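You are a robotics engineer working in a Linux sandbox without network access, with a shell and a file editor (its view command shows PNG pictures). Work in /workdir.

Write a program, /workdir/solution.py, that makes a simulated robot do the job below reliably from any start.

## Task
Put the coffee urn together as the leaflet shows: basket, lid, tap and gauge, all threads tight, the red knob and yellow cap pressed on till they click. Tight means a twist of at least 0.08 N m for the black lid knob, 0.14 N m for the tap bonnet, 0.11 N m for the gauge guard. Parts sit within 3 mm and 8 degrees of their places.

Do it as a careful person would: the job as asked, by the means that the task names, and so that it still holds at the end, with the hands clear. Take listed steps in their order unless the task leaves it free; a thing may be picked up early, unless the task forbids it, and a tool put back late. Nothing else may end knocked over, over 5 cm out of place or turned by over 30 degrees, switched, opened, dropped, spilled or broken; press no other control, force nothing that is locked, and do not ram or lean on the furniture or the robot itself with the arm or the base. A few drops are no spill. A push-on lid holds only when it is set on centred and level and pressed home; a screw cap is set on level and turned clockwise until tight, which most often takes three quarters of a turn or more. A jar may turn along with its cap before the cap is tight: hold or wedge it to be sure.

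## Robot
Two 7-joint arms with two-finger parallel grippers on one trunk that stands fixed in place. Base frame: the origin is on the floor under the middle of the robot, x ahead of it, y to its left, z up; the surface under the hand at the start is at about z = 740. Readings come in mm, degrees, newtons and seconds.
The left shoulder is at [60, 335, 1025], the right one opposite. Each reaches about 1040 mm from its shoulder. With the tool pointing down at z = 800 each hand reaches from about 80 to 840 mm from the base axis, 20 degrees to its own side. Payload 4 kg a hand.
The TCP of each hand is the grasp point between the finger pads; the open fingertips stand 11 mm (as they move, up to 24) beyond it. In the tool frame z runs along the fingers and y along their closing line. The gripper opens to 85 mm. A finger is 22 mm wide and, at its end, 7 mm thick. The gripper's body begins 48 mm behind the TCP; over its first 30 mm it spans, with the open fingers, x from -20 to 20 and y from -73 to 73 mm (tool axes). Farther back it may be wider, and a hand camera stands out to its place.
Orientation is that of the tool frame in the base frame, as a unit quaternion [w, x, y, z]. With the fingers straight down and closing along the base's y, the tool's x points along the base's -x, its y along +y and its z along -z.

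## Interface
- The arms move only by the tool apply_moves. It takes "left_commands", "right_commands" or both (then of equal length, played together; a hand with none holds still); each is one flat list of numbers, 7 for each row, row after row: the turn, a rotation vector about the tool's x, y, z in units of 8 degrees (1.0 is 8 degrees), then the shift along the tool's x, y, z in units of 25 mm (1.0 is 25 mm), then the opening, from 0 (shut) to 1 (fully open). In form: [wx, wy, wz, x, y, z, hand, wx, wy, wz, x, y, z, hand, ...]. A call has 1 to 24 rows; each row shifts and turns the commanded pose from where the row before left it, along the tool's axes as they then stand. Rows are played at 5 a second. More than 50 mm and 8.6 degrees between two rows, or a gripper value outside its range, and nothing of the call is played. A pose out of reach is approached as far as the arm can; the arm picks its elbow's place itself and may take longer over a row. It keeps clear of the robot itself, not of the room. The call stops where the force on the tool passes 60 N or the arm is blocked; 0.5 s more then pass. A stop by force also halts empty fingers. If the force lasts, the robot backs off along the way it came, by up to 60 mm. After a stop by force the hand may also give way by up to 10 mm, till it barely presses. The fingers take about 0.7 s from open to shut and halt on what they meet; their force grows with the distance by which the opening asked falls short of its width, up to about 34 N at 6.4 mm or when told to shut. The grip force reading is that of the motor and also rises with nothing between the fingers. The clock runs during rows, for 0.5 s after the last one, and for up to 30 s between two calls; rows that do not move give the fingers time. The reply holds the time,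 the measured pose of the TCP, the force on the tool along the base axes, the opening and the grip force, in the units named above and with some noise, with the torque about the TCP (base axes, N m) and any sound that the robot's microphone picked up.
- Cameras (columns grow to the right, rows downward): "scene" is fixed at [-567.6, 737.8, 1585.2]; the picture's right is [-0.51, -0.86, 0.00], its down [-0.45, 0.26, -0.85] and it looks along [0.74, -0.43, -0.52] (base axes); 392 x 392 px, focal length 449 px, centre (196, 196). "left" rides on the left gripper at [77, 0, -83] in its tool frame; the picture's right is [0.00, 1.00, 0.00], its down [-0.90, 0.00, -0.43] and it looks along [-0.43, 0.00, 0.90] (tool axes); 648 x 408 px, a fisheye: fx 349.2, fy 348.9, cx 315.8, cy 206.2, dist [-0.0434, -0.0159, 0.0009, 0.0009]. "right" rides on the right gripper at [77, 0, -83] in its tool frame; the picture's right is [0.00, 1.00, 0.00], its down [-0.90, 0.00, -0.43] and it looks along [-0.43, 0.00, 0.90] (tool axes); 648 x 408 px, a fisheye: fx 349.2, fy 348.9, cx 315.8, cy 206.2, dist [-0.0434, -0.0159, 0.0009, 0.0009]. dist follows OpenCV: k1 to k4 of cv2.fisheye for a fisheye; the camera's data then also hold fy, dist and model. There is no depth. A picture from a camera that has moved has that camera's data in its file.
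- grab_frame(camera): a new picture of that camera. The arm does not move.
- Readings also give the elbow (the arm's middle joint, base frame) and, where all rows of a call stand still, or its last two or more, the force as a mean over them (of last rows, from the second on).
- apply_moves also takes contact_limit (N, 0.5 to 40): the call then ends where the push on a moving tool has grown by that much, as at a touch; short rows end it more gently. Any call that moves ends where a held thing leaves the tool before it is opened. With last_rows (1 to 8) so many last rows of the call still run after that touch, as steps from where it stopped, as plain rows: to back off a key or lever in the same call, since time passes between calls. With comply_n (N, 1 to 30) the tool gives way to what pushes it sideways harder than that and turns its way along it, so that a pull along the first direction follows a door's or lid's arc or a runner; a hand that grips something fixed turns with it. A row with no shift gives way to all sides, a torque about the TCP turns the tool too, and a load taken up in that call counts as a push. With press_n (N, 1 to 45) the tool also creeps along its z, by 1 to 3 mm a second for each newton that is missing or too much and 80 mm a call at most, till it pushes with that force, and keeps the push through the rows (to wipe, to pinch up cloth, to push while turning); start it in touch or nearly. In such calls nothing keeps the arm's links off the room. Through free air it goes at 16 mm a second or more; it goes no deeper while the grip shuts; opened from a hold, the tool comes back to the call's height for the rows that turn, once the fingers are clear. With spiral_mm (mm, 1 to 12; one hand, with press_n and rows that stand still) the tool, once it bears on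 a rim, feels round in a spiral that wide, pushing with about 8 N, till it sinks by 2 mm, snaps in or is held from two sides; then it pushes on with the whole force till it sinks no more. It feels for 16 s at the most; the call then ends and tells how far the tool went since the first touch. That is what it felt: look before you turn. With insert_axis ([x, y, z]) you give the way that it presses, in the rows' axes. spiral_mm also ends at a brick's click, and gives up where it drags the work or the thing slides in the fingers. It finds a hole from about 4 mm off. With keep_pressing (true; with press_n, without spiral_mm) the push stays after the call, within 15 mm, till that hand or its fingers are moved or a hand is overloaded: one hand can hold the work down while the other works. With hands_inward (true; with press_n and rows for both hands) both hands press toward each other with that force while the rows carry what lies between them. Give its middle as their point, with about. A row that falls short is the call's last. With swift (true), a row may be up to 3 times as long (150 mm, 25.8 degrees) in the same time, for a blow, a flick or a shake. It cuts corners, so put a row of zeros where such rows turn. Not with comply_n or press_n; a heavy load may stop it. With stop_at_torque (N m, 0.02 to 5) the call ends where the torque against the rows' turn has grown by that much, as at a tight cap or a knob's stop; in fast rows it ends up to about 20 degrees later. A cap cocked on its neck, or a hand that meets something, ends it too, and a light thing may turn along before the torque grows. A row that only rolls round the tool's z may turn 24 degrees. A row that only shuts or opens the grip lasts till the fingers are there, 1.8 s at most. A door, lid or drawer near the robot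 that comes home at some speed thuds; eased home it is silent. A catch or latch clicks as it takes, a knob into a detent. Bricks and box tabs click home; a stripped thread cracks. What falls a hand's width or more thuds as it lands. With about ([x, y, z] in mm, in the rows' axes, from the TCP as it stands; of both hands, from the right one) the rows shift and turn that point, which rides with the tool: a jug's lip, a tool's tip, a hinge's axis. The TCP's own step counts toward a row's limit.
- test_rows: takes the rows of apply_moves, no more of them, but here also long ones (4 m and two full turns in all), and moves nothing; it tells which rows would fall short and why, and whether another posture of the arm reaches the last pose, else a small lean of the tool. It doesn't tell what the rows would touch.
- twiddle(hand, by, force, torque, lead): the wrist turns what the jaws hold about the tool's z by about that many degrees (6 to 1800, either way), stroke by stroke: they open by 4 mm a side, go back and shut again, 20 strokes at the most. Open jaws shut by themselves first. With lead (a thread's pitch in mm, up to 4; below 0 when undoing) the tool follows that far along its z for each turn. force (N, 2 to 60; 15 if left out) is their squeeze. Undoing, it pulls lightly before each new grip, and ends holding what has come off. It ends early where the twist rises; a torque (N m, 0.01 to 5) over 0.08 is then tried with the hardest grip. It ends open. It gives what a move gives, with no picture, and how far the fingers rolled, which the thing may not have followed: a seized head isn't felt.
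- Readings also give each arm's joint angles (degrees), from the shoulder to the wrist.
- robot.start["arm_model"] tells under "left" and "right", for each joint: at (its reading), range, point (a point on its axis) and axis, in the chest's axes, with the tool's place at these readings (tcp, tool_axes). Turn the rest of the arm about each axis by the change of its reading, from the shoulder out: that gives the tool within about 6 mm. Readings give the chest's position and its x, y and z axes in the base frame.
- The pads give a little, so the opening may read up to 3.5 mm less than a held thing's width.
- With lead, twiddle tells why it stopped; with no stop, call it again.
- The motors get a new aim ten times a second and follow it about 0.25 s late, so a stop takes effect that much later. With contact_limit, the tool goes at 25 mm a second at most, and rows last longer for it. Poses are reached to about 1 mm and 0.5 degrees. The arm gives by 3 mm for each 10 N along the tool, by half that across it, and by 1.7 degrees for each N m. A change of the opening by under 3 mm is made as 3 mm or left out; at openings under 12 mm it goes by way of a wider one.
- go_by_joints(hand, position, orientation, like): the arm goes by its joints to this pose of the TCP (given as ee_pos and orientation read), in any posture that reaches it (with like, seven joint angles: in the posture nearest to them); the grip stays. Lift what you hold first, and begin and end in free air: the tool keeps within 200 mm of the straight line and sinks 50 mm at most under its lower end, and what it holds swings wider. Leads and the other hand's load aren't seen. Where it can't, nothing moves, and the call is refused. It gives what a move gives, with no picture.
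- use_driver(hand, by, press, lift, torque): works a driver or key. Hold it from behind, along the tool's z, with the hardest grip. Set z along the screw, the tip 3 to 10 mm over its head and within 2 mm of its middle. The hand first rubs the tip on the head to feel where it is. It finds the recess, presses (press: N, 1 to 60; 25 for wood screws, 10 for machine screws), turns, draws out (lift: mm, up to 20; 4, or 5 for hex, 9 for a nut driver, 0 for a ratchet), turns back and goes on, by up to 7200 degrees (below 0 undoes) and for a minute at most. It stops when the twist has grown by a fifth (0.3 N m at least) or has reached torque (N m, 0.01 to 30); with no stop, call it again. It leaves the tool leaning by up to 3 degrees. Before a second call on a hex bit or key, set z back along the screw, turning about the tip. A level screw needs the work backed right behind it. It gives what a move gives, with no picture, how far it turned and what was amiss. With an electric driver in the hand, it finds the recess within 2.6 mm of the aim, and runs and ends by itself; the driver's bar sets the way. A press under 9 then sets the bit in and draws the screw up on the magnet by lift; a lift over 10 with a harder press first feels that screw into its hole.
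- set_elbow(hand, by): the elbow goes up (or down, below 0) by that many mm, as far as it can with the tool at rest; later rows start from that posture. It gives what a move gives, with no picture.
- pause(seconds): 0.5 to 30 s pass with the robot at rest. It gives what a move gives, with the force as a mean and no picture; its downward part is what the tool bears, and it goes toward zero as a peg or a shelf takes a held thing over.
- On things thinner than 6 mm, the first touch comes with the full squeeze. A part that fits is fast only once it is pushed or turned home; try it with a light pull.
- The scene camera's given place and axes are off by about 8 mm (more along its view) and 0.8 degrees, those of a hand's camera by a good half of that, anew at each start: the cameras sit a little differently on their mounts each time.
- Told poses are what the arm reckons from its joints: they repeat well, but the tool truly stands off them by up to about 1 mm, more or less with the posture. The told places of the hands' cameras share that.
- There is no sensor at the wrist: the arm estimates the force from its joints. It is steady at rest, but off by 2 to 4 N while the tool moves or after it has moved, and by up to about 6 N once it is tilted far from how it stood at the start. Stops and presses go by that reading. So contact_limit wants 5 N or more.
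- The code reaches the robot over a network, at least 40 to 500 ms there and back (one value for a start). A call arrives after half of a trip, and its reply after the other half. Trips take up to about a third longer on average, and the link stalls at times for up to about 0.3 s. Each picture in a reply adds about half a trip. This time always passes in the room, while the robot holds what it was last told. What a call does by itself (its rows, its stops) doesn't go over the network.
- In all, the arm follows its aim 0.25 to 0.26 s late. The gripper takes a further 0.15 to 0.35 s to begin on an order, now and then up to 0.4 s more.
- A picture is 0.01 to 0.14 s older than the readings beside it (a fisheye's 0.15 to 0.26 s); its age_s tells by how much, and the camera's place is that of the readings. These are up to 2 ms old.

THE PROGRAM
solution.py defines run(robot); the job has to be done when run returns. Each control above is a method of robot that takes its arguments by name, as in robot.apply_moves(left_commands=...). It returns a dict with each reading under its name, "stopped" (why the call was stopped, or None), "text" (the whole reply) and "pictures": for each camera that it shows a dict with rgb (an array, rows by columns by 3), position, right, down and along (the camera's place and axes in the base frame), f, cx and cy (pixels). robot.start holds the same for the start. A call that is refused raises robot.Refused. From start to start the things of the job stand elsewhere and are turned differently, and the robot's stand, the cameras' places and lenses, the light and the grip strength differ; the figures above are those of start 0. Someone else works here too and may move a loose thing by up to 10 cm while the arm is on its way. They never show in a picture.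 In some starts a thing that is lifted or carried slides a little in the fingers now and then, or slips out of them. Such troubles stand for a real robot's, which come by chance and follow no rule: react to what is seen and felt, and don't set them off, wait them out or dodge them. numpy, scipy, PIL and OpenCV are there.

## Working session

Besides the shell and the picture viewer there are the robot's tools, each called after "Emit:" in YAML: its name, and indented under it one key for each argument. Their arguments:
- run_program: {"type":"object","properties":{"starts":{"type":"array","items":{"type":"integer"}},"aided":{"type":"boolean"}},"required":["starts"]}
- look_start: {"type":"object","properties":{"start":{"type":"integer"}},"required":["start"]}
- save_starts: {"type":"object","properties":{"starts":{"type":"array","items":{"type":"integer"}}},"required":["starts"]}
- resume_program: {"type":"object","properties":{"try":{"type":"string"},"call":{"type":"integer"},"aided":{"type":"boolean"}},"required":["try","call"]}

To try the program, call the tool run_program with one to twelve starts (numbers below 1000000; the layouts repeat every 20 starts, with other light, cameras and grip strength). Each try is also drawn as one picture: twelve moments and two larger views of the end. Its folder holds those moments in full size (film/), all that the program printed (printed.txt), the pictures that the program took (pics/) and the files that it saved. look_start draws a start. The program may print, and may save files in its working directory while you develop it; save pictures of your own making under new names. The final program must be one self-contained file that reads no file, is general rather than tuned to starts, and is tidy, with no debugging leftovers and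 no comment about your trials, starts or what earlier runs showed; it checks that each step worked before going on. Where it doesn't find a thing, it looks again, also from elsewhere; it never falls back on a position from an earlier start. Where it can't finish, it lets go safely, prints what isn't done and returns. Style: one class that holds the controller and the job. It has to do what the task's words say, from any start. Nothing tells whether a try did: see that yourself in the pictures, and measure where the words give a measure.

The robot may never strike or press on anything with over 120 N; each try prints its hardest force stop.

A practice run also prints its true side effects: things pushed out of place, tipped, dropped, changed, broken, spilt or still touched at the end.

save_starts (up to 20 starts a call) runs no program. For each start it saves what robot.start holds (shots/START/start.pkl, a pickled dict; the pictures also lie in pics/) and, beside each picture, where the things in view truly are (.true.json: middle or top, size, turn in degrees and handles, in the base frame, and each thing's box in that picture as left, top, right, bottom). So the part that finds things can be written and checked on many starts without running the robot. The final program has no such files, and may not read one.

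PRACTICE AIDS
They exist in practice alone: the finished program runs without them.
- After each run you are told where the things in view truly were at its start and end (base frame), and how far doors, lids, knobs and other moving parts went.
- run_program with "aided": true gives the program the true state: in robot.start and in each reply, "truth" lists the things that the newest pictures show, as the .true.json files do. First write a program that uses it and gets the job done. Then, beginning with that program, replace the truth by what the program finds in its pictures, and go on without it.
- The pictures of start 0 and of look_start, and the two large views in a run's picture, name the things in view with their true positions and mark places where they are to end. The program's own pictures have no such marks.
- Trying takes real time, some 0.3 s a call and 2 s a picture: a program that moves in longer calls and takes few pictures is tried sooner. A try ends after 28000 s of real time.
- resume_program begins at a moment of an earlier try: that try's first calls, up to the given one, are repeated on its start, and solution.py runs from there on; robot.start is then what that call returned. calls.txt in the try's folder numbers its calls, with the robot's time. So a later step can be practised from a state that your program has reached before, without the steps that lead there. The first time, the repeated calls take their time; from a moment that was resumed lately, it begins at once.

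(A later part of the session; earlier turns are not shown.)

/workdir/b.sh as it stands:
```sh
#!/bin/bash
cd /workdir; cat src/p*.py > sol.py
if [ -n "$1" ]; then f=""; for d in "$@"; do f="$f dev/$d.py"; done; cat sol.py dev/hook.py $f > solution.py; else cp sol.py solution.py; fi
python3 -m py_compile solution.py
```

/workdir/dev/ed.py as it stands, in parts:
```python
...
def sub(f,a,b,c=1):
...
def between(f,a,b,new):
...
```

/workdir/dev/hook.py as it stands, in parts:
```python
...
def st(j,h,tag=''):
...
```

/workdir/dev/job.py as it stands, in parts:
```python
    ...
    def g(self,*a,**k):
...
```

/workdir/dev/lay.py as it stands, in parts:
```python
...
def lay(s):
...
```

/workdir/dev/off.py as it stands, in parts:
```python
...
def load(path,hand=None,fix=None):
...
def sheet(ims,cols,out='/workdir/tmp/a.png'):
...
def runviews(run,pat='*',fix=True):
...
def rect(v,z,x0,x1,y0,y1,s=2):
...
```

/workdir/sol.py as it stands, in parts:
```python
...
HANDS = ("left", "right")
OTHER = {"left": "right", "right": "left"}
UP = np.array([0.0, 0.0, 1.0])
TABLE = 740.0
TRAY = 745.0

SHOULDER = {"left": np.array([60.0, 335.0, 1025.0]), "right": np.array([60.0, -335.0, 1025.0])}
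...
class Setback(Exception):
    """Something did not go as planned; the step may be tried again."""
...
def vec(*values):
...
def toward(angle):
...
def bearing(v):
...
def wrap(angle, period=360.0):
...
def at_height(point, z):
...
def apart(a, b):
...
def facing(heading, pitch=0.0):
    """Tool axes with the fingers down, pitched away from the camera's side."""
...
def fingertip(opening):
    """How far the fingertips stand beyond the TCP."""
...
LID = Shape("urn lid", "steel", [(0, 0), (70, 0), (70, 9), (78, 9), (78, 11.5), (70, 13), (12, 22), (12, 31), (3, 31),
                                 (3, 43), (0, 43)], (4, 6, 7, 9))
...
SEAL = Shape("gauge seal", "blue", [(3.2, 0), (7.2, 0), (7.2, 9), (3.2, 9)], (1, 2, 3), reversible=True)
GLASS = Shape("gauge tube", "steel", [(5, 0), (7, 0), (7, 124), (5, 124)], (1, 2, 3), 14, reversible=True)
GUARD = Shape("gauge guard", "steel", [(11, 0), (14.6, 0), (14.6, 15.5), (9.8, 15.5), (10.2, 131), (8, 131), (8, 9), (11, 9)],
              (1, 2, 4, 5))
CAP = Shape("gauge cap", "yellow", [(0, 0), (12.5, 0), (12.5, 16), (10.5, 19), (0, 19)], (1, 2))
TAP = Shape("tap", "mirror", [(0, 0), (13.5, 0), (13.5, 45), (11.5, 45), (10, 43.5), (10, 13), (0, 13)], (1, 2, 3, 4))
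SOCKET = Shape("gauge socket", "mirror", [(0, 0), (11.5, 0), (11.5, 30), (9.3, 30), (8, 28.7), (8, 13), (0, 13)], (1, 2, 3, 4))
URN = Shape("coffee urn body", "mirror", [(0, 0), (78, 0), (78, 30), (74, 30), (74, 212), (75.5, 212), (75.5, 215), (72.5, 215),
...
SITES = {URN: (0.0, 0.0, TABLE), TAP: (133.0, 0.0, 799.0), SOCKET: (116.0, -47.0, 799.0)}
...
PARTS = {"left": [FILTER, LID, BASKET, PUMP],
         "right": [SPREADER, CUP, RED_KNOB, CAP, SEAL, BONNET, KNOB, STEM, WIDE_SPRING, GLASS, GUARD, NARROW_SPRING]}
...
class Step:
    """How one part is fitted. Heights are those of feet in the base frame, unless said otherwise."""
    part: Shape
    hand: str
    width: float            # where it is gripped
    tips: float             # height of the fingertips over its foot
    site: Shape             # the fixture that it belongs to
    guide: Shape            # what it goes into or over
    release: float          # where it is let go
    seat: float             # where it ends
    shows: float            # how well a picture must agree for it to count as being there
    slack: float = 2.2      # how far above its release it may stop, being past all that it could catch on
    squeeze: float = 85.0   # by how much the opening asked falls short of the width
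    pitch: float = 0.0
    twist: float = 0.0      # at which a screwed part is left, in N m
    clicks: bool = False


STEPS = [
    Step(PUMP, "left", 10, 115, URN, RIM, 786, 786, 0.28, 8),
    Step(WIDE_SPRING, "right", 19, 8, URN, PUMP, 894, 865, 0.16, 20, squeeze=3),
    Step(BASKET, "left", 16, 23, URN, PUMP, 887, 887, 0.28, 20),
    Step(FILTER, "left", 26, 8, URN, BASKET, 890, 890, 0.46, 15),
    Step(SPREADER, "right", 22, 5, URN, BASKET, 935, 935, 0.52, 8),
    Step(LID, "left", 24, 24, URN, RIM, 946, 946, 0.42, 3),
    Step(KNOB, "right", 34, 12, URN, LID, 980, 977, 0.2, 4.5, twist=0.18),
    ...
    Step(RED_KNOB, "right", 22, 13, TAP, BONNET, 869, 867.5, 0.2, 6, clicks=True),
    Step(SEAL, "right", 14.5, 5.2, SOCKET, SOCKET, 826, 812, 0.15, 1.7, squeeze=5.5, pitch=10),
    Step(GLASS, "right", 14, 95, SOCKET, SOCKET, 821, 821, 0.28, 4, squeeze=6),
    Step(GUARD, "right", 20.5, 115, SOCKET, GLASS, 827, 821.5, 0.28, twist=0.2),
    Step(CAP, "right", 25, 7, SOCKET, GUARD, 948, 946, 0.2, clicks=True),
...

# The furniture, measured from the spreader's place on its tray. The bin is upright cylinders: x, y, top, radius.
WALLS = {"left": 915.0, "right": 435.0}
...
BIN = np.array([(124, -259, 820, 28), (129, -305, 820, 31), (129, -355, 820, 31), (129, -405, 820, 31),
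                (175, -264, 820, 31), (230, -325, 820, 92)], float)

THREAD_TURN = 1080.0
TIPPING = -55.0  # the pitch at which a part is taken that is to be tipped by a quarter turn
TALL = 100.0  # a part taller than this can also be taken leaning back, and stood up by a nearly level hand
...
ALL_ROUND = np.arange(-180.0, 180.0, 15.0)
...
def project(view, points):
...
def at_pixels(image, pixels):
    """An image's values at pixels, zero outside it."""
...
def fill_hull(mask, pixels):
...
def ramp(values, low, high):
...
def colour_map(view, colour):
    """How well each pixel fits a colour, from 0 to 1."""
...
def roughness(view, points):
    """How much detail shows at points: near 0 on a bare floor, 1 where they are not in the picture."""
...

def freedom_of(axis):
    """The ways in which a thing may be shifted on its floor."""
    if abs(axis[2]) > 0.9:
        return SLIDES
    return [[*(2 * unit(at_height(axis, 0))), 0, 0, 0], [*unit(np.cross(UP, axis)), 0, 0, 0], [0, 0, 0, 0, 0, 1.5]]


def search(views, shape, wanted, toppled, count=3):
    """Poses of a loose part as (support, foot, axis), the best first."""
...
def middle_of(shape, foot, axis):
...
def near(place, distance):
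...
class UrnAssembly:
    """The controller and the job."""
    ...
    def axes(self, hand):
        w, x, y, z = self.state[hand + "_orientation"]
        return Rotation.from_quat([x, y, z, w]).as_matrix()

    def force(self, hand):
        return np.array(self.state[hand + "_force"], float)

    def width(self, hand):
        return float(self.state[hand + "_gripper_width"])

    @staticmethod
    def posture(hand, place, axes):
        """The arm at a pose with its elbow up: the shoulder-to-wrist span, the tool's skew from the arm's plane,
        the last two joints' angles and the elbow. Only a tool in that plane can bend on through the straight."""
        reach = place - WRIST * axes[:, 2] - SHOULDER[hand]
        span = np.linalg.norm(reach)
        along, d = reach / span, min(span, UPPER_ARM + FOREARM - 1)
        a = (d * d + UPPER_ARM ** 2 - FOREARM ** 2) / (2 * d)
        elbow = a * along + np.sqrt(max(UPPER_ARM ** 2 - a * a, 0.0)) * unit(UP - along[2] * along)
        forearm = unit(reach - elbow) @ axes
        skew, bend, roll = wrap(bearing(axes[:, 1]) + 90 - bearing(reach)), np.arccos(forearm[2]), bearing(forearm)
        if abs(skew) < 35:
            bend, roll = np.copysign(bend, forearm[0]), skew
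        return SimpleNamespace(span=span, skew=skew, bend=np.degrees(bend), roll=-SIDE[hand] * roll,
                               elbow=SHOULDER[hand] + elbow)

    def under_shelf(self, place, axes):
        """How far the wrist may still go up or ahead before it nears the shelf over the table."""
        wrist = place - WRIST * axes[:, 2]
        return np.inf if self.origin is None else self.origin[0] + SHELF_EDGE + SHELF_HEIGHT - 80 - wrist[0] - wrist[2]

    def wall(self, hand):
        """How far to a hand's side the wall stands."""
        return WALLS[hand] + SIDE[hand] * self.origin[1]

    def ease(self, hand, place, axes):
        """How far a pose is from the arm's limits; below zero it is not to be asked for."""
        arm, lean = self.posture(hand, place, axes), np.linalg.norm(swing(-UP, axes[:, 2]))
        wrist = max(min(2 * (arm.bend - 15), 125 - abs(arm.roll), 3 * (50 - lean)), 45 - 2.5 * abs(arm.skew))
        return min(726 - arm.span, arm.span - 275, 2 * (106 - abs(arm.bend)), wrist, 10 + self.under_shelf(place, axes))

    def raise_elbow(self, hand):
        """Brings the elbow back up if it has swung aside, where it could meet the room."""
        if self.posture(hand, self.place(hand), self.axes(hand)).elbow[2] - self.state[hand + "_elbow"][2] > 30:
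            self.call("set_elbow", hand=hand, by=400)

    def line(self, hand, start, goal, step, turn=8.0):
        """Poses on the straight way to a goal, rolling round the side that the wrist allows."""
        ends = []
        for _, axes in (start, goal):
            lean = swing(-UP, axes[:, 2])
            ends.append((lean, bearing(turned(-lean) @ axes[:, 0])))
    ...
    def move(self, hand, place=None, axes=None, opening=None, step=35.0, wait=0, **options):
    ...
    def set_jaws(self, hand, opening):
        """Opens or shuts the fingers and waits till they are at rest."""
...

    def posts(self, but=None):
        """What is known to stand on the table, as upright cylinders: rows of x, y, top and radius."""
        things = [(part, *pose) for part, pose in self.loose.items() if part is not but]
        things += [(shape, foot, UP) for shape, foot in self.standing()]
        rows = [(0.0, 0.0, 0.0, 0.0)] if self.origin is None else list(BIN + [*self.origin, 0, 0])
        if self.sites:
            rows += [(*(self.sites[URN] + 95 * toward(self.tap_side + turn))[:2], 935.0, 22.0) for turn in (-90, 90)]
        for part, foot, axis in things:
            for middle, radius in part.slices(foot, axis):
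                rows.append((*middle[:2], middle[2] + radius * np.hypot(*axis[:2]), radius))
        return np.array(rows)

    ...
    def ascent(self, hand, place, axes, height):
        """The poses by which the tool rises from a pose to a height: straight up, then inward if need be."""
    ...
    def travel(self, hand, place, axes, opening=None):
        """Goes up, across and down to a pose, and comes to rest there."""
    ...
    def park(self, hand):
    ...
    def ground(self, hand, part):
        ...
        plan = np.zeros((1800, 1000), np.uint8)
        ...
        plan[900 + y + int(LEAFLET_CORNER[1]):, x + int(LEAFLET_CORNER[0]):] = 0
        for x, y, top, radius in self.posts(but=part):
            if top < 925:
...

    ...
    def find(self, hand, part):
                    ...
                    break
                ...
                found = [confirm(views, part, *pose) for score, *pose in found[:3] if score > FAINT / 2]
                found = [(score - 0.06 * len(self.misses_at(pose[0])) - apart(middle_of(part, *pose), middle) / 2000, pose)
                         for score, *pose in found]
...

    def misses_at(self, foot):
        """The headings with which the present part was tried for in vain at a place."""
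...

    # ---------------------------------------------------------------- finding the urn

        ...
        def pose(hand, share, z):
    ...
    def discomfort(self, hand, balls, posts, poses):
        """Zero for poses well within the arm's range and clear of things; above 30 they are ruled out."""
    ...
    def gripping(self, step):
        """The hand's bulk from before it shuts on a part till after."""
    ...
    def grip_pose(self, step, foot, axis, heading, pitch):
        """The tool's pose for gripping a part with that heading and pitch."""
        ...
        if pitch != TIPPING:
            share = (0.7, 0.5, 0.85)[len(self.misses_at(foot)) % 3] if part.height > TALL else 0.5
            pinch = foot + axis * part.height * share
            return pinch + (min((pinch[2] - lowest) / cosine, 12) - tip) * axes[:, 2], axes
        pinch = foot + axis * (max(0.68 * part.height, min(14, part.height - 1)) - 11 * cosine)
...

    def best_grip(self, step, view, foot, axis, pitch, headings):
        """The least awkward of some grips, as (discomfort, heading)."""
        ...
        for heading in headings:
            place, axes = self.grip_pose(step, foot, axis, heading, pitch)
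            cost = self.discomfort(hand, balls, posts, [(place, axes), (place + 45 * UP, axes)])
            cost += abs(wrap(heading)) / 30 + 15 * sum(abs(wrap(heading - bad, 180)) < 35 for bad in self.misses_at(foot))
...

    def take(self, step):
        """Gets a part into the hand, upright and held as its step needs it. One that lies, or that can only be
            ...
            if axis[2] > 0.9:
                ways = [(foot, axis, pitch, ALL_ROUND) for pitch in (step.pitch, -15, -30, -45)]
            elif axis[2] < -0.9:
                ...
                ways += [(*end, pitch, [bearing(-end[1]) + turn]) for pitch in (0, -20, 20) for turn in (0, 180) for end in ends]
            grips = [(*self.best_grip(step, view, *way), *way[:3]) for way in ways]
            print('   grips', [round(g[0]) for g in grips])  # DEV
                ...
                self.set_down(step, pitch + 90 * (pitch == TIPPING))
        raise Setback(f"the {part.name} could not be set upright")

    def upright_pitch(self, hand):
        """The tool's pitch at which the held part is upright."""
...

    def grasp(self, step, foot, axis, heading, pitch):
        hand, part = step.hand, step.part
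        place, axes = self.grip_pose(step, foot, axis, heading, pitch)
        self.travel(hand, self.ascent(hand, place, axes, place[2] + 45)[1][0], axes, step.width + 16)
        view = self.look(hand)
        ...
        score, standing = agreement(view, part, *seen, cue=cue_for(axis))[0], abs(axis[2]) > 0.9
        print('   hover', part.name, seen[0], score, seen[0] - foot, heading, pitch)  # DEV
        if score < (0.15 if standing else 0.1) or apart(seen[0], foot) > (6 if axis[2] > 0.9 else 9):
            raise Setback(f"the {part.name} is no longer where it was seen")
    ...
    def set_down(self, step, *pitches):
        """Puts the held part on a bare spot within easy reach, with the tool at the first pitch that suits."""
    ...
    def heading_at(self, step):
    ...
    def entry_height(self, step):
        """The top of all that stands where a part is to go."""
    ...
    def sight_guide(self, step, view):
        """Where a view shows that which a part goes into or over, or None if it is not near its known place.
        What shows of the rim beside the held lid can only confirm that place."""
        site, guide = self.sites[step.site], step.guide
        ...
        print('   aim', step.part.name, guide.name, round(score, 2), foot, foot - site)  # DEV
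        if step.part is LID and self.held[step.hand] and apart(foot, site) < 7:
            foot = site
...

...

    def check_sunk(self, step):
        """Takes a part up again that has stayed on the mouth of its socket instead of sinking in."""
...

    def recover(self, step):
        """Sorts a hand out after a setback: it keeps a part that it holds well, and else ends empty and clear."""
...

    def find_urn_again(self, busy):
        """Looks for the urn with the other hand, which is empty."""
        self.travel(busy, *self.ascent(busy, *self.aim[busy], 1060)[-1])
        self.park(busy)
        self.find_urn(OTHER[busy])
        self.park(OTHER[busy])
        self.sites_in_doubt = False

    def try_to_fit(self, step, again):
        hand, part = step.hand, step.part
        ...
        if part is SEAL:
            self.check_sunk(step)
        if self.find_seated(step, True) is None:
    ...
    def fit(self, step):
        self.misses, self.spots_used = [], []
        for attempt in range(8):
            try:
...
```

View /workdir/tmp/a.png

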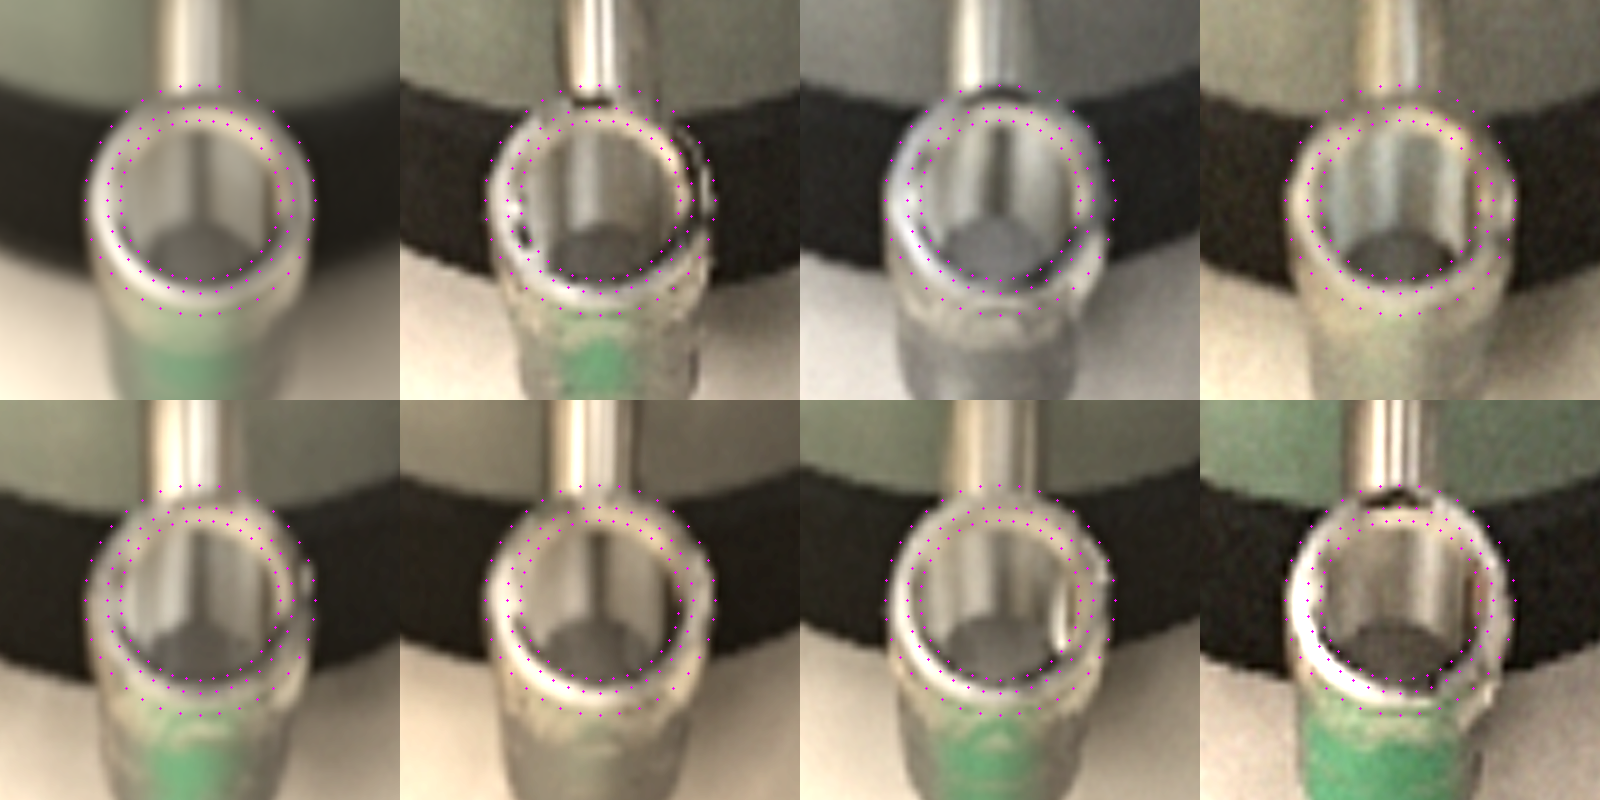

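```bash
cd /workdir; cat dev/ed.py; PYTHONPATH=dev:$PYTHONPATH python3 - <<'E'
from ed import *
sub(p0,"TRAY = 745.0\n","TRAY, TRAY_RIM = 745.0, 752.0\n")
sub(p1,"[(0, 0), (11.5, 0), (11.5, 30), (9.3, 30), (8, 28.7), (8, 13), (0, 13)]","[(0, 0), (11, 0), (11, 30), (9, 30), (8, 29), (8, 13), (0, 13)]")
sub(p1,'Step(SEAL, "right", 14.5, 5.2, SOCKET, SOCKET, 826, 812, 0.15, 1.7, squeeze=5.5, pitch=10)','Step(SEAL, "right", 14.5, 4.5, SOCKET, SOCKET, 826.5, 812, 0.15, squeeze=5.5, pitch=10)')
sub(p1,"    pitch: float = 0.0\n","    pitch: float = 0.0\n    trust: float = 0.0      # within this distance, a picture past the held part only confirms the known place\n")
sub(p1,"946, 946, 0.42, 3),","946, 946, 0.42, 3, trust=7),")
sub(p1,"827, 821.5, 0.28, twist=0.2),","827, 821.5, 0.28, trust=3.5, twist=0.2),")
sub(p2,'''def freedom_of(axis):''','''def rim_gaps(view, middle):
    """Tells how far places about a point are from the tray's rim."""
    corner, size = middle[:2] - 120, 240
    pixels = project(view, np.dstack([*np.meshgrid(*(corner[:, None] + np.arange(size))), np.full((size, size), TRAY_RIM)]))
    green = cv2.morphologyEx(np.uint8(at_pixels(colour_map(view, "green"), pixels) > 0.4), cv2.MORPH_OPEN, np.ones((7, 7)))
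    tray = np.zeros_like(green)
    for patch in sorted(cv2.findContours(green, cv2.RETR_EXTERNAL, cv2.CHAIN_APPROX_SIMPLE)[0], key=cv2.contourArea)[-1:]:
        fill_hull(tray, patch)
    inward = cv2.distanceTransform(tray | ~at_pixels(view.free, pixels), cv2.DIST_L2, 5)
    gaps = cv2.distanceTransform(np.uint8((tray == 0) | (inward > 4)), cv2.DIST_L2, 5)
    return lambda places: at_pixels(gaps, np.clip(places[..., :2] - corner, 0, size - 1))


def freedom_of(axis):''')
sub(p4,"len(self.misses_at(pose[0]))","self.misses_at(middle_of(part, *pose))")
between(p4,"    def misses_at(self, foot):","    # ---------------------------------------------------------------- finding the urn",'''    def misses_at(self, middle):
        """How often the present part was tried for in vain at a place."""
        return sum(apart(middle, miss.middle) < 10 for miss in self.misses)

''')
sub(p5,'''            share = (0.7, 0.5, 0.85)[len(self.misses_at(foot)) % 3] if part.height > TALL else 0.5
            pinch = foot + axis * part.height * share
''','''            pinch = foot + axis * part.height * (0.7 if part.height > TALL else 0.5)
''')
between(p5,"    def best_grip(","    def take(",'''    @staticmethod
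    def dodges(part, foot, axis, heading, tips):
        """The offsets by which upright fingers, their tips at a height, can avoid what is beside a part, each with
        its cost: they grip it off its middle, or stay above the tray's rim."""
        middle, standing = middle_of(part, foot, axis)[2], abs(axis[2]) > 0.9
        stride = 12.0 if part.height > TALL and not standing else 3.8
        offsets = [(8 + 3 * abs(count), count * stride * toward(heading)) for count in (-2, -1, 1, 2)]
        if tips < TRAY_RIM + 2 < middle + (part.height / 2 - 4 if standing else 3):
            offsets.append((16, (TRAY_RIM + 2 - tips) * UP))
        return offsets

    def best_grip(self, step, view, gaps, foot, axis, pitch, headings):
        """The least awkward of some grips."""
        hand, part, middle = step.hand, step.part, middle_of(step.part, foot, axis)
        balls, posts, tip = self.gripping(step), self.posts(but=part), fingertip(step.width)
        soles = np.array([[(x, side * (step.width / 2 + y), tip - z) for side in (-1, 1) for x in (-11, -5, 0, 5, 11)]
                          for y, z in ((1, 0), (6, 0), (11, 0), (15, 0), (19, 8))])
        grips = []
        for heading in headings:
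            place, axes = self.grip_pose(step, foot, axis, heading, pitch)
            awkward = self.discomfort(hand, balls, posts, [(place, axes), (place + 45 * UP, axes)]) + abs(wrap(heading)) / 30
            dodges = self.dodges(part, foot, axis, heading, place[2] - tip) if pitch == 0 else []
            for cost, offset in [(0, 0 * UP), *dodges]:
                points = place + offset + soles @ axes.T
                tips = points[2, 2::5]
                cost += 40 * ramp(gaps(points[points[..., 2] < TRAY_RIM + 1.5]).min(initial=9), 3, 0.5)
                cost += 25 * roughness(view, points[1:4]).mean() * (points[..., 2].min() < TRAY + 15)
                cost += sum(18 * ramp(np.linalg.norm((tips[:, None] - miss.tips) * [1, 1, 2], axis=2).min(), 12, 2)
                            for miss in self.misses)
                grips.append(SimpleNamespace(cost=awkward + cost, foot=foot, axis=axis, middle=middle, heading=heading,
                                             pitch=pitch, offset=offset, tips=tips))
        return min(grips, key=lambda grip: grip.cost)

''')
sub(p5,"for pitch in (step.pitch, -15, -30, -45)]","for pitch in (step.pitch, 0, -15, 15, -30, -45)]")
between(p5,"            grips = [(*self.best_grip(","        raise Setback(f\"the {part.name} could not be set upright\")",'''            gaps = rim_gaps(view, middle_of(part, foot, axis))
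            grips = [self.best_grip(step, view, gaps, *way) for way in ways]
            grip = min(grips, key=lambda grip: max(grip.cost, 30))
            print('   grips', [round(g.cost) for g in grips], grip.offset)  # DEV
            try:
                self.grasp(step, grip)
            except Setback:
                self.misses.append(grip)
                raise
            self.misses.clear()
            upright = self.upright_pitch(hand)
            if grip.offset.any():
                self.set_down(step, grip.pitch)
            elif axis[2] > 0.9 and grip.pitch == step.pitch:
                return
            elif TIPPING < upright < 50:
                self.set_down(step, upright)
            elif part.height > TALL and -80 < upright < 0:
                self.set_down(step, upright, grip.pitch)
            else:
                self.set_down(step, grip.pitch + 90 * (grip.pitch == TIPPING))
''')
sub(p5,'''    def grasp(self, step, foot, axis, heading, pitch):
        hand, part = step.hand, step.part
        place, axes = self.grip_pose(step, foot, axis, heading, pitch)
        self.travel(hand, self.ascent(hand, place, axes, place[2] + 45)[1][0], axes, step.width + 16)''','''    def grasp(self, step, grip):
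        hand, part, foot, axis = step.hand, step.part, grip.foot, grip.axis
        place, axes = self.grip_pose(step, foot + grip.offset, axis, grip.heading, grip.pitch)
        self.travel(hand, self.ascent(hand, place, axes, place[2] + 45)[1][0], axes, step.width + 16)''')
sub(p5,"seen[0] - foot, heading, pitch)  # DEV","seen[0] - foot, grip.heading, grip.pitch)  # DEV")
sub(p5,"apart(seen[0], foot) > (6 if axis[2] > 0.9 else 9)","apart(seen[0], foot) > (6 if axis[2] > 0.9 else 9)")
sub(p5,'''        place, axes = self.grip_pose(step, foot, axis, heading, pitch)
        self.move(hand, at_height(place, self.aim[hand][0][2] - 10), axes)''','''        place, axes = self.grip_pose(step, foot + grip.offset, axis, grip.heading, grip.pitch)
        self.move(hand, at_height(place, self.aim[hand][0][2] - 10), axes)''')
sub(p5,'''        """Where a view shows that which a part goes into or over, or None if it is not near its known place.
        What shows of the rim beside the held lid can only confirm that place."""''','''        """Where a view shows that which a part goes into or over, or None if it is not near its known place."""''')
sub(p5,"if step.part is LID and self.held[step.hand] and apart(foot, site) < 7:","if self.held[step.hand] and apart(foot, site) < step.trust:")
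between(p5,"    def check_sunk(","    def recover(",'''    def tamp(self, step, inward=5, force=12):
        """Pushes a part that may have stayed in its socket's mouth down with the shut fingertips."""
        hand, axes = step.hand, facing(self.heading_at(step), step.pitch)
        mouth = at_height(self.sites[step.site] - inward * axes[:, 0], self.entry_height(step)) - fingertip(0) * axes[:, 2]
        self.move(hand, mouth + 40 * UP, axes, opening=0, step=15)
        self.set_jaws(hand, 0)
        self.move(hand, mouth + 11 * UP, step=10, wait=1)
        self.move(hand, mouth - 7 * UP, step=2, contact_limit=force)
        st(self, hand, '   tamp %s' % (self.place(hand) - mouth))  # DEV
        self.move(hand, mouth - 60 * axes[:, 2], step=15, wait=1)
        self.set_jaws(hand, step.width + 14)

''')
sub(p5,"            self.check_sunk(step)","            self.tamp(step)")
sub(p5,'''        """Looks for the urn with the other hand, which is empty."""
''','''        """Looks for the urn with the other hand, which is empty. If it has stayed put, the closer looks still hold."""
        sites, tap_side = self.sites, self.tap_side
''')
sub(p5,'''        self.park(OTHER[busy])
        self.sites_in_doubt = False''','''        self.park(OTHER[busy])
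        if all(apart(foot, sites[fixture]) < 8 for fixture, foot in self.sites.items()):
            self.sites, self.tap_side = sites, tap_side
        self.sites_in_doubt = False''')
sub(p5,"for attempt in range(8):","for attempt in range(12):")
E
./b.sh; PYTHONPATH=dev:$PYTHONPATH python3 - <<'E'
from off import *
import re
class Fake:
    def __init__(s): s.start={h+k:v for h in HANDS for k,v in (('_ee_pos',[400,0,1000]),('_orientation',[0,0,1,0]))}
BY={s.name:s for s in [*SITES,*PARTS['left'],*PARTS['right']]}
ims=[]
for s,part,k,ck in ((114,SEAL,1,12),(116,SEAL,1,12),(112,CAP,1,15),(118,GUARD,-3,14),(103,SEAL,1,12),(100,SEAL,1,12),(106,CAP,0,0),(109,GUARD,1,14)):
    vs=runviews(f'037_start{s}','*find_'+part.name.replace(' ','_'))
    if not vs: continue
    v=vs[k]; c=json.load(open(f'runs/037_start{s}/ck_{ck:02d}.ck'))
    j=UrnAssembly(Fake()); j.origin=vec(*c['origin']); j.loose={BY[p]:[np.array(x) for x in w] for p,w in c['loose'].items()}
    t=[t for t in v.meta['truth'] if t['name']==part.name][0]
    _,foot,axis=search([v],part,near(vec(*t['centre']),30),True)[0]
    m=middle_of(part,foot,axis); t0=time.time(); gaps=rim_gaps(v,m); step=[x for x in STEPS if x.part is part][0]
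    if axis[2]>.9: ways=[(foot,axis,p,ALL_ROUND) for p in (step.pitch,0,-15,15,-30,-45)]
    else: ways=[(foot,axis,TIPPING,[bearing(-axis)])]+[(foot,axis,p,[bearing(axis)]) for p in (25,15)]+[(foot,axis,p,[bearing(-axis)+u]) for p in (0,-20,20) for u in (0,180)]
    for rep in range(4):
        G=[j.best_grip(step,v,gaps,*w) for w in ways]; g=min(G,key=lambda g:max(g.cost,30))
        if rep==0: g0=g
        print(s,part.name,[round(x.cost) for x in G],'->',round(g.heading),g.pitch,g.offset,round(time.time()-t0,2)); j.misses.append(g)
    S=3; im=rect(v,752,m[0]-70,m[0]+70,m[1]-70,m[1]+70,S)
    X,Y=np.meshgrid(np.arange(m[0]+70,m[0]-70,-1/S),np.arange(m[1]+70,m[1]-70,-1/S),indexing='ij')
    r=gaps(np.stack([X,Y],-1))<.5; im[r[:im.shape[0],:im.shape[1]],0]=255
    pl,ax=j.grip_pose(step,foot+g0.offset,axis,g0.heading,g0.pitch)
    for sd in (-1,1):
        P=np.array([pl+ax@vec(x,sd*(step.width/2+y),23) for x,y in ((-11,8),(11,8),(11,15),(-11,15))])
        cv2.polylines(im,[np.int32(np.column_stack([m[1]+70-P[:,1],m[0]+70-P[:,0]])*S)],True,(255,255,0),1)
    ims.append(im)
    print('  origin',j.origin,'rim x',(X[r].min()-j.origin[0],X[r].max()-j.origin[0],Y[r].min()-j.origin[1],Y[r].max()-j.origin[1]) if r.any() else None)
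sheet(ims,4)
E
```

```text
import os
os.chdir('/workdir')
p0,p1,p2,p3,p4,p5=['src/'+n+'.py' for n in('p0_head','p1_parts','p2_vision','p3_arm','p4_find','p5_job')]; job='dev/job.py'
def sub(f,a,b,c=1):
    s=open(f).read(); assert a in s,(f,a[:60]); open(f,'w').write(s.replace(a,b,c))
def between(f,a,b,new):
    s=open(f).read(); i=s.index(a); j=s.index(b,i) if b else len(s); open(f,'w').write(s[:i]+new+s[j:])
114 gauge seal [46, 157, 224, 45, 266, 276] -> 0 15 [0. 0. 0.] 0.08
114 gauge seal [50, 166, 224, 46, 266, 276] -> -90 15 [0. 0. 0.] 0.16
114 gauge seal [54, 166, 241, 49, 266, 277] -> -45 15 [0. 0. 0.] 0.24
114 gauge seal [56, 173, 241, 51, 266, 277] -> 45 15 [0. 0. 0.] 0.32
  origin [ 565.08 -219.53] rim x (np.float64(-254.1364720613302), np.float64(-192.80313872800036), np.float64(-216.74889553828757), np.float64(-114.41556220496005))
116 gauge seal [42, 17, 54, 42, 64, 176] -> -90 0 [-0.   3.8 -0. ] 0.08
116 gauge seal [58, 34, 58, 58, 64, 178] -> -90 0 [-0.   7.6 -0. ] 0.15
116 gauge seal [61, 50, 64, 62, 64, 178] -> -90 0 [-0.   3.8 -0. ] 0.23
116 gauge seal [61, 60, 64, 62, 64, 180] -> 30 0 [0. 0. 0.] 0.31
  origin [ 716.94 -223.92] rim x (np.float64(-255.11239032346361), np.float64(-124.77905699011546), np.float64(-210.09553512946485), np.float64(-147.42886846280174))
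112 gauge cap [31, 31, 162, 1, 208, 223] -> 30 15 [0. 0. 0.] 0.08
112 gauge cap [31, 31, 164, 7, 213, 230] -> -90 15 [0. 0. 0.] 0.16
112 gauge cap [31, 31, 166, 11, 218, 231] -> 60 15 [0. 0. 0.] 0.24
112 gauge cap [31, 31, 183, 19, 232, 235] -> 30 15 [0. 0. 0.] 0.33
  origin [ 575.14 -215.68] rim x (np.float64(-261.07037873276545), np.float64(-190.7370453994361), np.float64(-224.96590868904832), np.float64(-169.63257535571813))
118 gauge guard [208, 57, 54, 29, 30, 60, 57, 54, 54] -> -84 0 [ 0.   0.  12.5] 0.01
118 gauge guard [209, 57, 54, 47, 48, 60, 57, 54, 54] -> -84 0 [ 0.   0.  12.5] 0.02
118 gauge guard [210, 57, 54, 54, 54, 60, 57, 54, 54] -> -84 20 [0. 0. 0.] 0.02
118 gauge guard [210, 68, 67, 61, 62, 73, 75, 72, 67] -> -84 0 [0. 0. 0.] 0.03
  origin [ 632.6  -220.33] rim x (np.float64(63.05203367169099), np.float64(71.71870033835864), np.float64(-79.18440211705877), np.float64(48.148931216278186))
103 gauge seal [0, 0, 4, 0, 9, 169] -> 0 10 [0. 0. 0.] 0.08
103 gauge seal [2, 2, 6, 2, 19, 169] -> 45 10 [0. 0. 0.] 0.15
103 gauge seal [2, 2, 7, 2, 19, 169] -> -45 10 [0. 0. 0.] 0.23
103 gauge seal [3, 3, 11, 3, 19, 169] -> 90 10 [0. 0. 0.] 0.31
  origin [ 663.88 -219.18] rim x (np.float64(-233.42714388727177), np.float64(-93.42714388725585), np.float64(-215.78522629128796), np.float64(-211.11855962462155))
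100 gauge seal [0, 2, 122, 0, 190, 211] -> 0 10 [0. 0. 0.] 0.08
100 gauge seal [2, 11, 122, 2, 190, 211] -> -45 10 [0. 0. 0.] 0.16
100 gauge seal [9, 17, 127, 9, 194, 213] -> 45 10 [0. 0. 0.] 0.24
100 gauge seal [15, 19, 127, 12, 194, 213] -> -75 10 [0. 0. 0.] 0.32
  origin [ 562.61 -132.76] rim x (np.float64(-251.65727970707474), np.float64(-243.9906130404085), np.float64(-197.5613117226151), np.float64(-57.894645055944494))
109 gauge guard [382, 7, 7, 18, 8, 124, 8, 8, 7] -> -73 25 [0. 0. 0.] 0.01
109 gauge guard [384, 25, 22, 23, 13, 142, 20, 20, 25] -> -73 25 [0. 0. 0.] 0.02
109 gauge guard [387, 43, 37, 25, 15, 160, 32, 32, 43] -> 107 0 [-3.42 11.5   0.  ] 0.02
109 gauge guard [387, 43, 38, 27, 16, 160, 32, 32, 43] -> 107 0 [-6.84 23.    0.  ] 0.03
  origin [ 617.61 -272.36] rim x (np.float64(-71.24463167247404), np.float64(68.4220349942085), np.float64(-213.66257780843762), np.float64(-75.32924447511215))
```

View /workdir/tmp/a.png

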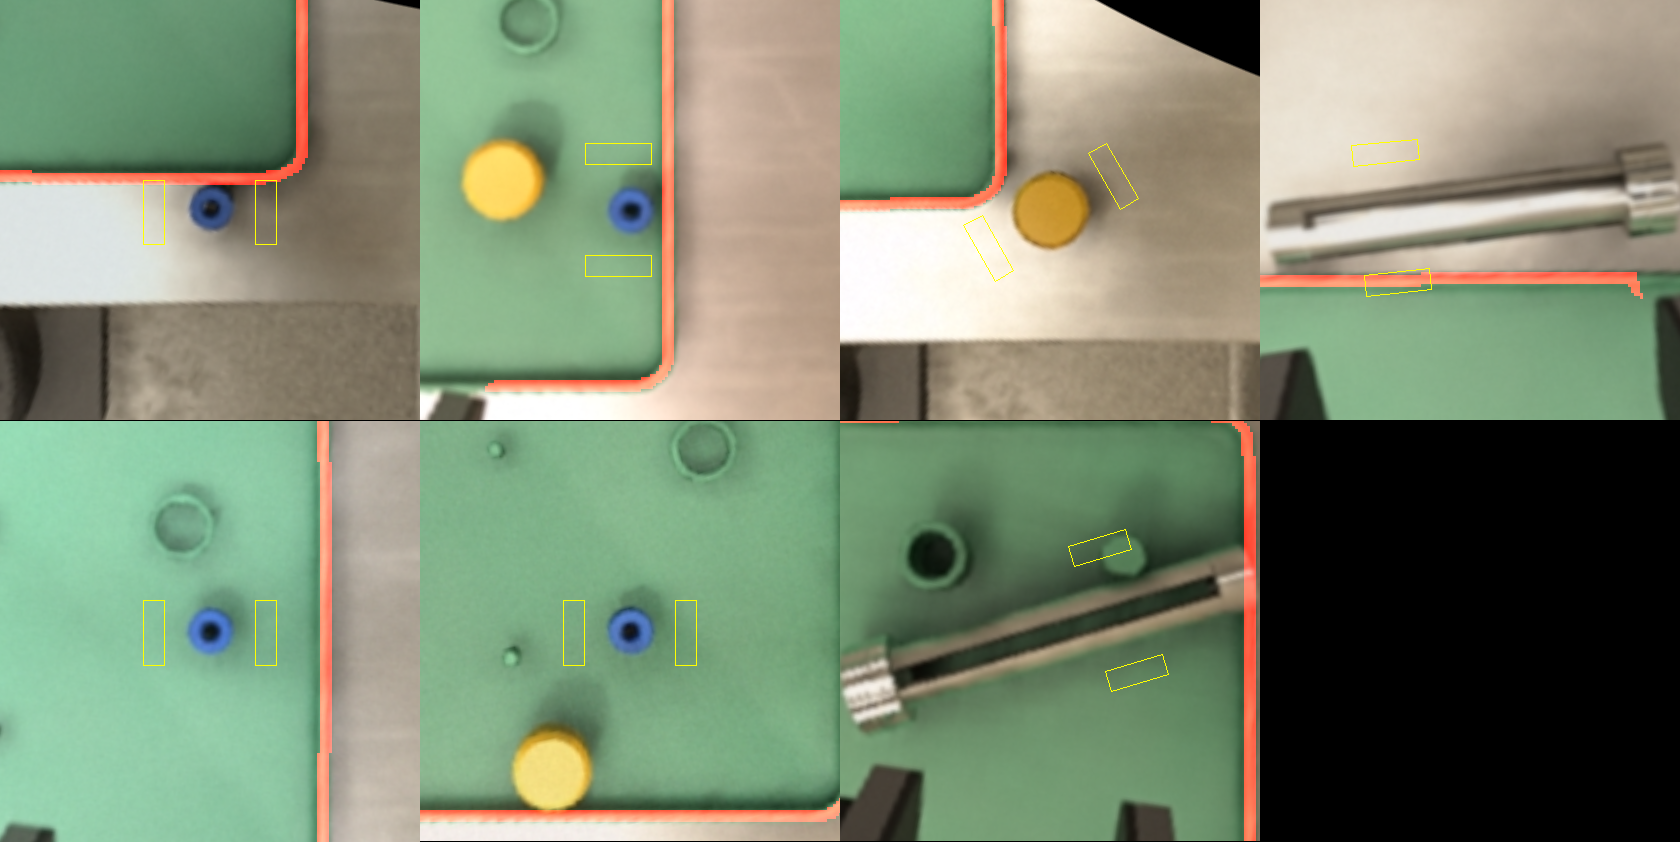

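```bash
cd /workdir; PYTHONPATH=dev:$PYTHONPATH python3 - <<'E'
from ed import *
between(p5,"    @staticmethod\n    def dodges(","    def best_grip(",'''    @staticmethod
    def dodges(part, foot, axis, axes, tips):
        """The offsets by which fingers with their tips at a height can avoid what is beside a part, each with its
        cost: they grip it off its middle, or stay above the tray's rim."""
        middle, standing, lean = middle_of(part, foot, axis)[2], abs(axis[2]) > 0.9, abs(axes[2, 0])
        if lean > (0.3 if standing else 0.01):
            return []
        stride = 12.0 if part.height > TALL and not standing else 3.8
        offsets = [(8 + 3 * abs(count), np.maximum(count * stride * axes[:, 0], [-99, -99, -1])) for count in (-2, -1, 1, 2)]
        if tips < TRAY_RIM + 2 + 11 * lean < middle + (part.height / 2 - 4 if standing else 3):
            offsets.append((16, (TRAY_RIM + 2 + 11 * lean - tips) * UP))
        return offsets

''')
sub(p5,'''            dodges = self.dodges(part, foot, axis, heading, place[2] - tip) if pitch == 0 else []
            for cost, offset in [(0, 0 * UP), *dodges]:''','''            for cost, offset in [(0, 0 * UP), *self.dodges(part, foot, axis, axes, place[2] + tip * axes[2, 2])]:''')
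sub(p1,"The bin is upright cylinders: x, y, top, radius.","The bin and the tray's tall pegs are upright\n# cylinders: x, y, top, radius.")
sub(p1,"\nTHREAD_TURN","PEGS = np.array([(26, -111, 767, 11), (26, -171, 786, 7)], float)\n\nTHREAD_TURN")
sub(p3,"def posts(self, but=None):","def posts(self, but=None, furniture=np.vstack([BIN, PEGS])):")
sub(p3,"list(BIN + [*self.origin, 0, 0])","list(furniture + [*self.origin, 0, 0])")
sub(p4,"in self.posts(but=part):","in self.posts(part, BIN):")
E
cat > tmp/t.py <<'E'
from off import *
class Fake:
    def __init__(s): s.start={h+k:v for h in HANDS for k,v in (('_ee_pos',[400,0,1000]),('_orientation',[0,0,1,0]))}
BY={s.name:s for s in [*SITES,*PARTS['left'],*PARTS['right']]}
for s,part,k,ck in ((114,SEAL,1,12),(116,SEAL,1,12),(112,CAP,1,15),(118,GUARD,-3,14),(109,GUARD,1,14),(112,GUARD,1,14),(103,GUARD,1,14),(103,GLASS,1,13),(100,GUARD,1,14),(115,GUARD,1,14),(119,GUARD,1,14)):
    vs=runviews(f'037_start{s}','*find_'+part.name.replace(' ','_'))
    v=vs[k]; c=json.load(open(f'runs/037_start{s}/ck_{ck:02d}.ck'))
    j=UrnAssembly(Fake()); j.origin=vec(*c['origin']); j.loose={BY[p]:[np.array(x) for x in w] for p,w in c['loose'].items()}
    t=[t for t in v.meta['truth'] if t['name']==part.name][0]
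    _,foot,axis=search([v],part,near(vec(*t['centre']),30),True)[0]
    m=middle_of(part,foot,axis); gaps=rim_gaps(v,m); step=[x for x in STEPS if x.part is part][0]
    if axis[2]>.9: ways=[(foot,axis,p,ALL_ROUND) for p in (step.pitch,0,-15,15,-30,-45)]
    else: ways=[(foot,axis,TIPPING,[bearing(-axis)])]+[(foot,axis,p,[bearing(axis)]) for p in (25,15)]+[(foot,axis,p,[bearing(-axis)+u]) for p in (0,-20,20) for u in (0,180)]
    for rep in range(2):
        G=[j.best_grip(step,v,gaps,*w) for w in ways]; g=min(G,key=lambda g:max(g.cost,30))
        print(s,part.name,[round(x.cost) for x in G],'->',round(g.heading),g.pitch,g.offset); j.misses.append(g)
E
./b.sh; PYTHONPATH=dev:$PYTHONPATH python3 tmp/t.py; cat dev/estand.py; PYTHONPATH=dev:$PYTHONPATH python3 - <<'E'
from lay import *
for s in range(20):
    T=lay(s); o=T['water spreader']['centre']
    print(s,o[:2],[(n[6:],T[n]['centre'][0]-o[0],T[n]['centre'][1]-o[1],T[n]['tilt']) for n in('gauge seal','gauge guard') if n in T])
E
```

```text
114 gauge seal [19, 157, 224, 14, 266, 276] -> 0 10 [-7.48 -0.    1.32]
114 gauge seal [37, 173, 224, 32, 267, 276] -> 0 15 [-7.34 -0.    1.97]
116 gauge seal [16, 17, 25, 16, 64, 176] -> -90 10 [-0.    3.74  0.66]
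116 gauge seal [34, 35, 40, 31, 64, 180] -> -90 15 [-0.    7.34  1.97]
112 gauge cap [31, 31, 162, 1, 208, 223] -> 30 15 [0. 0. 0.]
112 gauge cap [31, 31, 164, 7, 213, 230] -> -90 15 [0. 0. 0.]
118 gauge guard [208, 57, 54, 29, 30, 60, 57, 54, 54] -> -84 0 [ 0.   0.  12.5]
118 gauge guard [209, 57, 54, 47, 48, 60, 57, 54, 54] -> -84 0 [ 0.   0.  12.5]
109 gauge guard [382, 77, 75, 81, 71, 194, 68, 68, 76] -> 287 -20 [0. 0. 0.]
109 gauge guard [382, 89, 88, 87, 77, 207, 86, 86, 89] -> 287 0 [-3.42 11.5  -0.  ]
112 gauge guard [341, 55, 44, 170, 15, 238, 20, 24, 49] -> 30 0 [0. 0. 0.]
112 gauge guard [341, 59, 55, 180, 25, 245, 27, 31, 57] -> 30 0 [-10.41  -5.96  -0.  ]
103 gauge guard [0, 0, 0, 2, 1, 2] -> 0 0.0 [0. 0. 0.]
103 gauge guard [2, 2, 2, 2, 2, 11] -> -45 0.0 [0. 0. 0.]
103 gauge tube [2, 2, 1, 2, 2, 4] -> -45 0.0 [0. 0. 0.]
103 gauge tube [2, 2, 2, 2, 9, 5] -> 45 0.0 [0. 0. 0.]
100 gauge guard [224, 2, 1, 121, 1, 166, 13, 17, 1] -> 40 25 [0. 0. 0.]
100 gauge guard [226, 20, 16, 125, 6, 184, 25, 28, 19] -> 40 25 [0. 0. 0.]
115 gauge guard [151, 151, 0, 11, 0, 3] -> 0 -15 [0. 0. 0.]
115 gauge guard [152, 152, 2, 11, 2, 7] -> -45 -15 [0. 0. 0.]
119 gauge guard [212, 200, 256, 12, 250, 44, 246, 1, 222] -> -23 0 [11.07 -4.63  0.  ]
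119 gauge guard [212, 200, 257, 15, 253, 44, 246, 1, 222] -> -23 0 [22.14 -9.26  0.  ]
def run(robot):
    j=UrnAssembly(robot)
    for t in robot.start.get('truth') or []: K[t['name']]=t
    for h in HANDS: j.home(h)
    j.park('left'); j.calibrate('right'); j.find_urn('right'); j.survey('right')
    wrapm('travel',post=lambda j,r,h,p,a,*k: abs(a[2,2])<.85 and print('      pitched',p,j.state[h+'_joint angles'],'swivel %.0f'%swivel(j,h)))
    for s in STEPS:
        if s.part in OFTEN_LYING and K[s.part.name]['tilt']>45:
            print('==',s.part.name)
            for attempt in range(4):
                try:
                    if attempt: j.recover(s)
                    if not j.held['right']: j.take(s)
                    print('TAKEN');j.set_down(s,0); break
                except (Setback,Unfinished) as e: print('SETBACK',e)
    j.park('right'); print('END'+'\n'*2500)
0 [565.0, -126.0] [('seal', -191.0, -135.0, 0), ('guard', -21.0, -281.0, 92)]
1 [615.0, -276.0] [('seal', -176.0, -122.0, 0), ('guard', -2.0, -161.0, 0)]
2 [615.0, -226.0] [('seal', -222.0, -131.0, 0), ('guard', -17.0, -177.0, 92)]
3 [665.0, -226.0] [('seal', -165.0, -170.0, 0), ('guard', 25.0, -165.0, 0)]
4 [565.0, -176.0] [('seal', -166.0, -259.0, 0), ('guard', -36.0, -248.0, 92)]
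5 [615.0, -326.0] [('seal', -181.0, -141.0, 0), ('guard', -37.0, -119.0, 92)]
6 [515.0, -276.0] [('seal', -113.0, -241.0, 0), ('guard', 5.0, -258.0, 92)]
7 [565.0, -176.0] [('seal', -221.0, -251.0, 0), ('guard', -31.0, -173.0, 92)]
8 [615.0, -276.0] [('seal', -99.0, -174.0, 0), ('guard', 17.0, -257.0, 92)]
9 [615.0, -276.0] [('seal', -217.0, -112.0, 0), ('guard', 0.0, -142.0, 90)]
10 [715.0, -276.0] [('seal', -189.0, -127.0, 0), ('guard', 56.0, -149.0, 0)]
11 [665.0, -176.0] [('seal', -227.0, -155.0, 0), ('guard', -44.0, -162.0, 92)]
12 [565.0, -226.0] [('seal', -115.0, -247.0, 0), ('guard', -28.0, -160.0, 92)]
13 [565.0, -276.0] [('seal', -217.0, -251.0, 0), ('guard', -53.0, -115.0, 92)]
14 [565.0, -226.0] [('seal', -264.0, -178.0, 0), ('guard', -19.0, -244.0, 0)]
15 [715.0, -226.0] [('seal', -93.0, -268.0, 0), ('guard', 55.0, -180.0, 0)]
16 [715.0, -226.0] [('seal', -194.0, -195.0, 0), ('guard', 25.0, -165.0, 0)]
17 [615.0, -276.0] [('seal', -245.0, -241.0, 0), ('guard', -23.0, -175.0, 92)]
18 [629.0, -222.0] [('seal', -120.0, -268.0, 0), ('guard', -17.0, -253.0, 92)]
19 [615.0, -226.0] [('seal', -221.0, -244.0, 0), ('guard', -52.0, -252.0, 92)]
```

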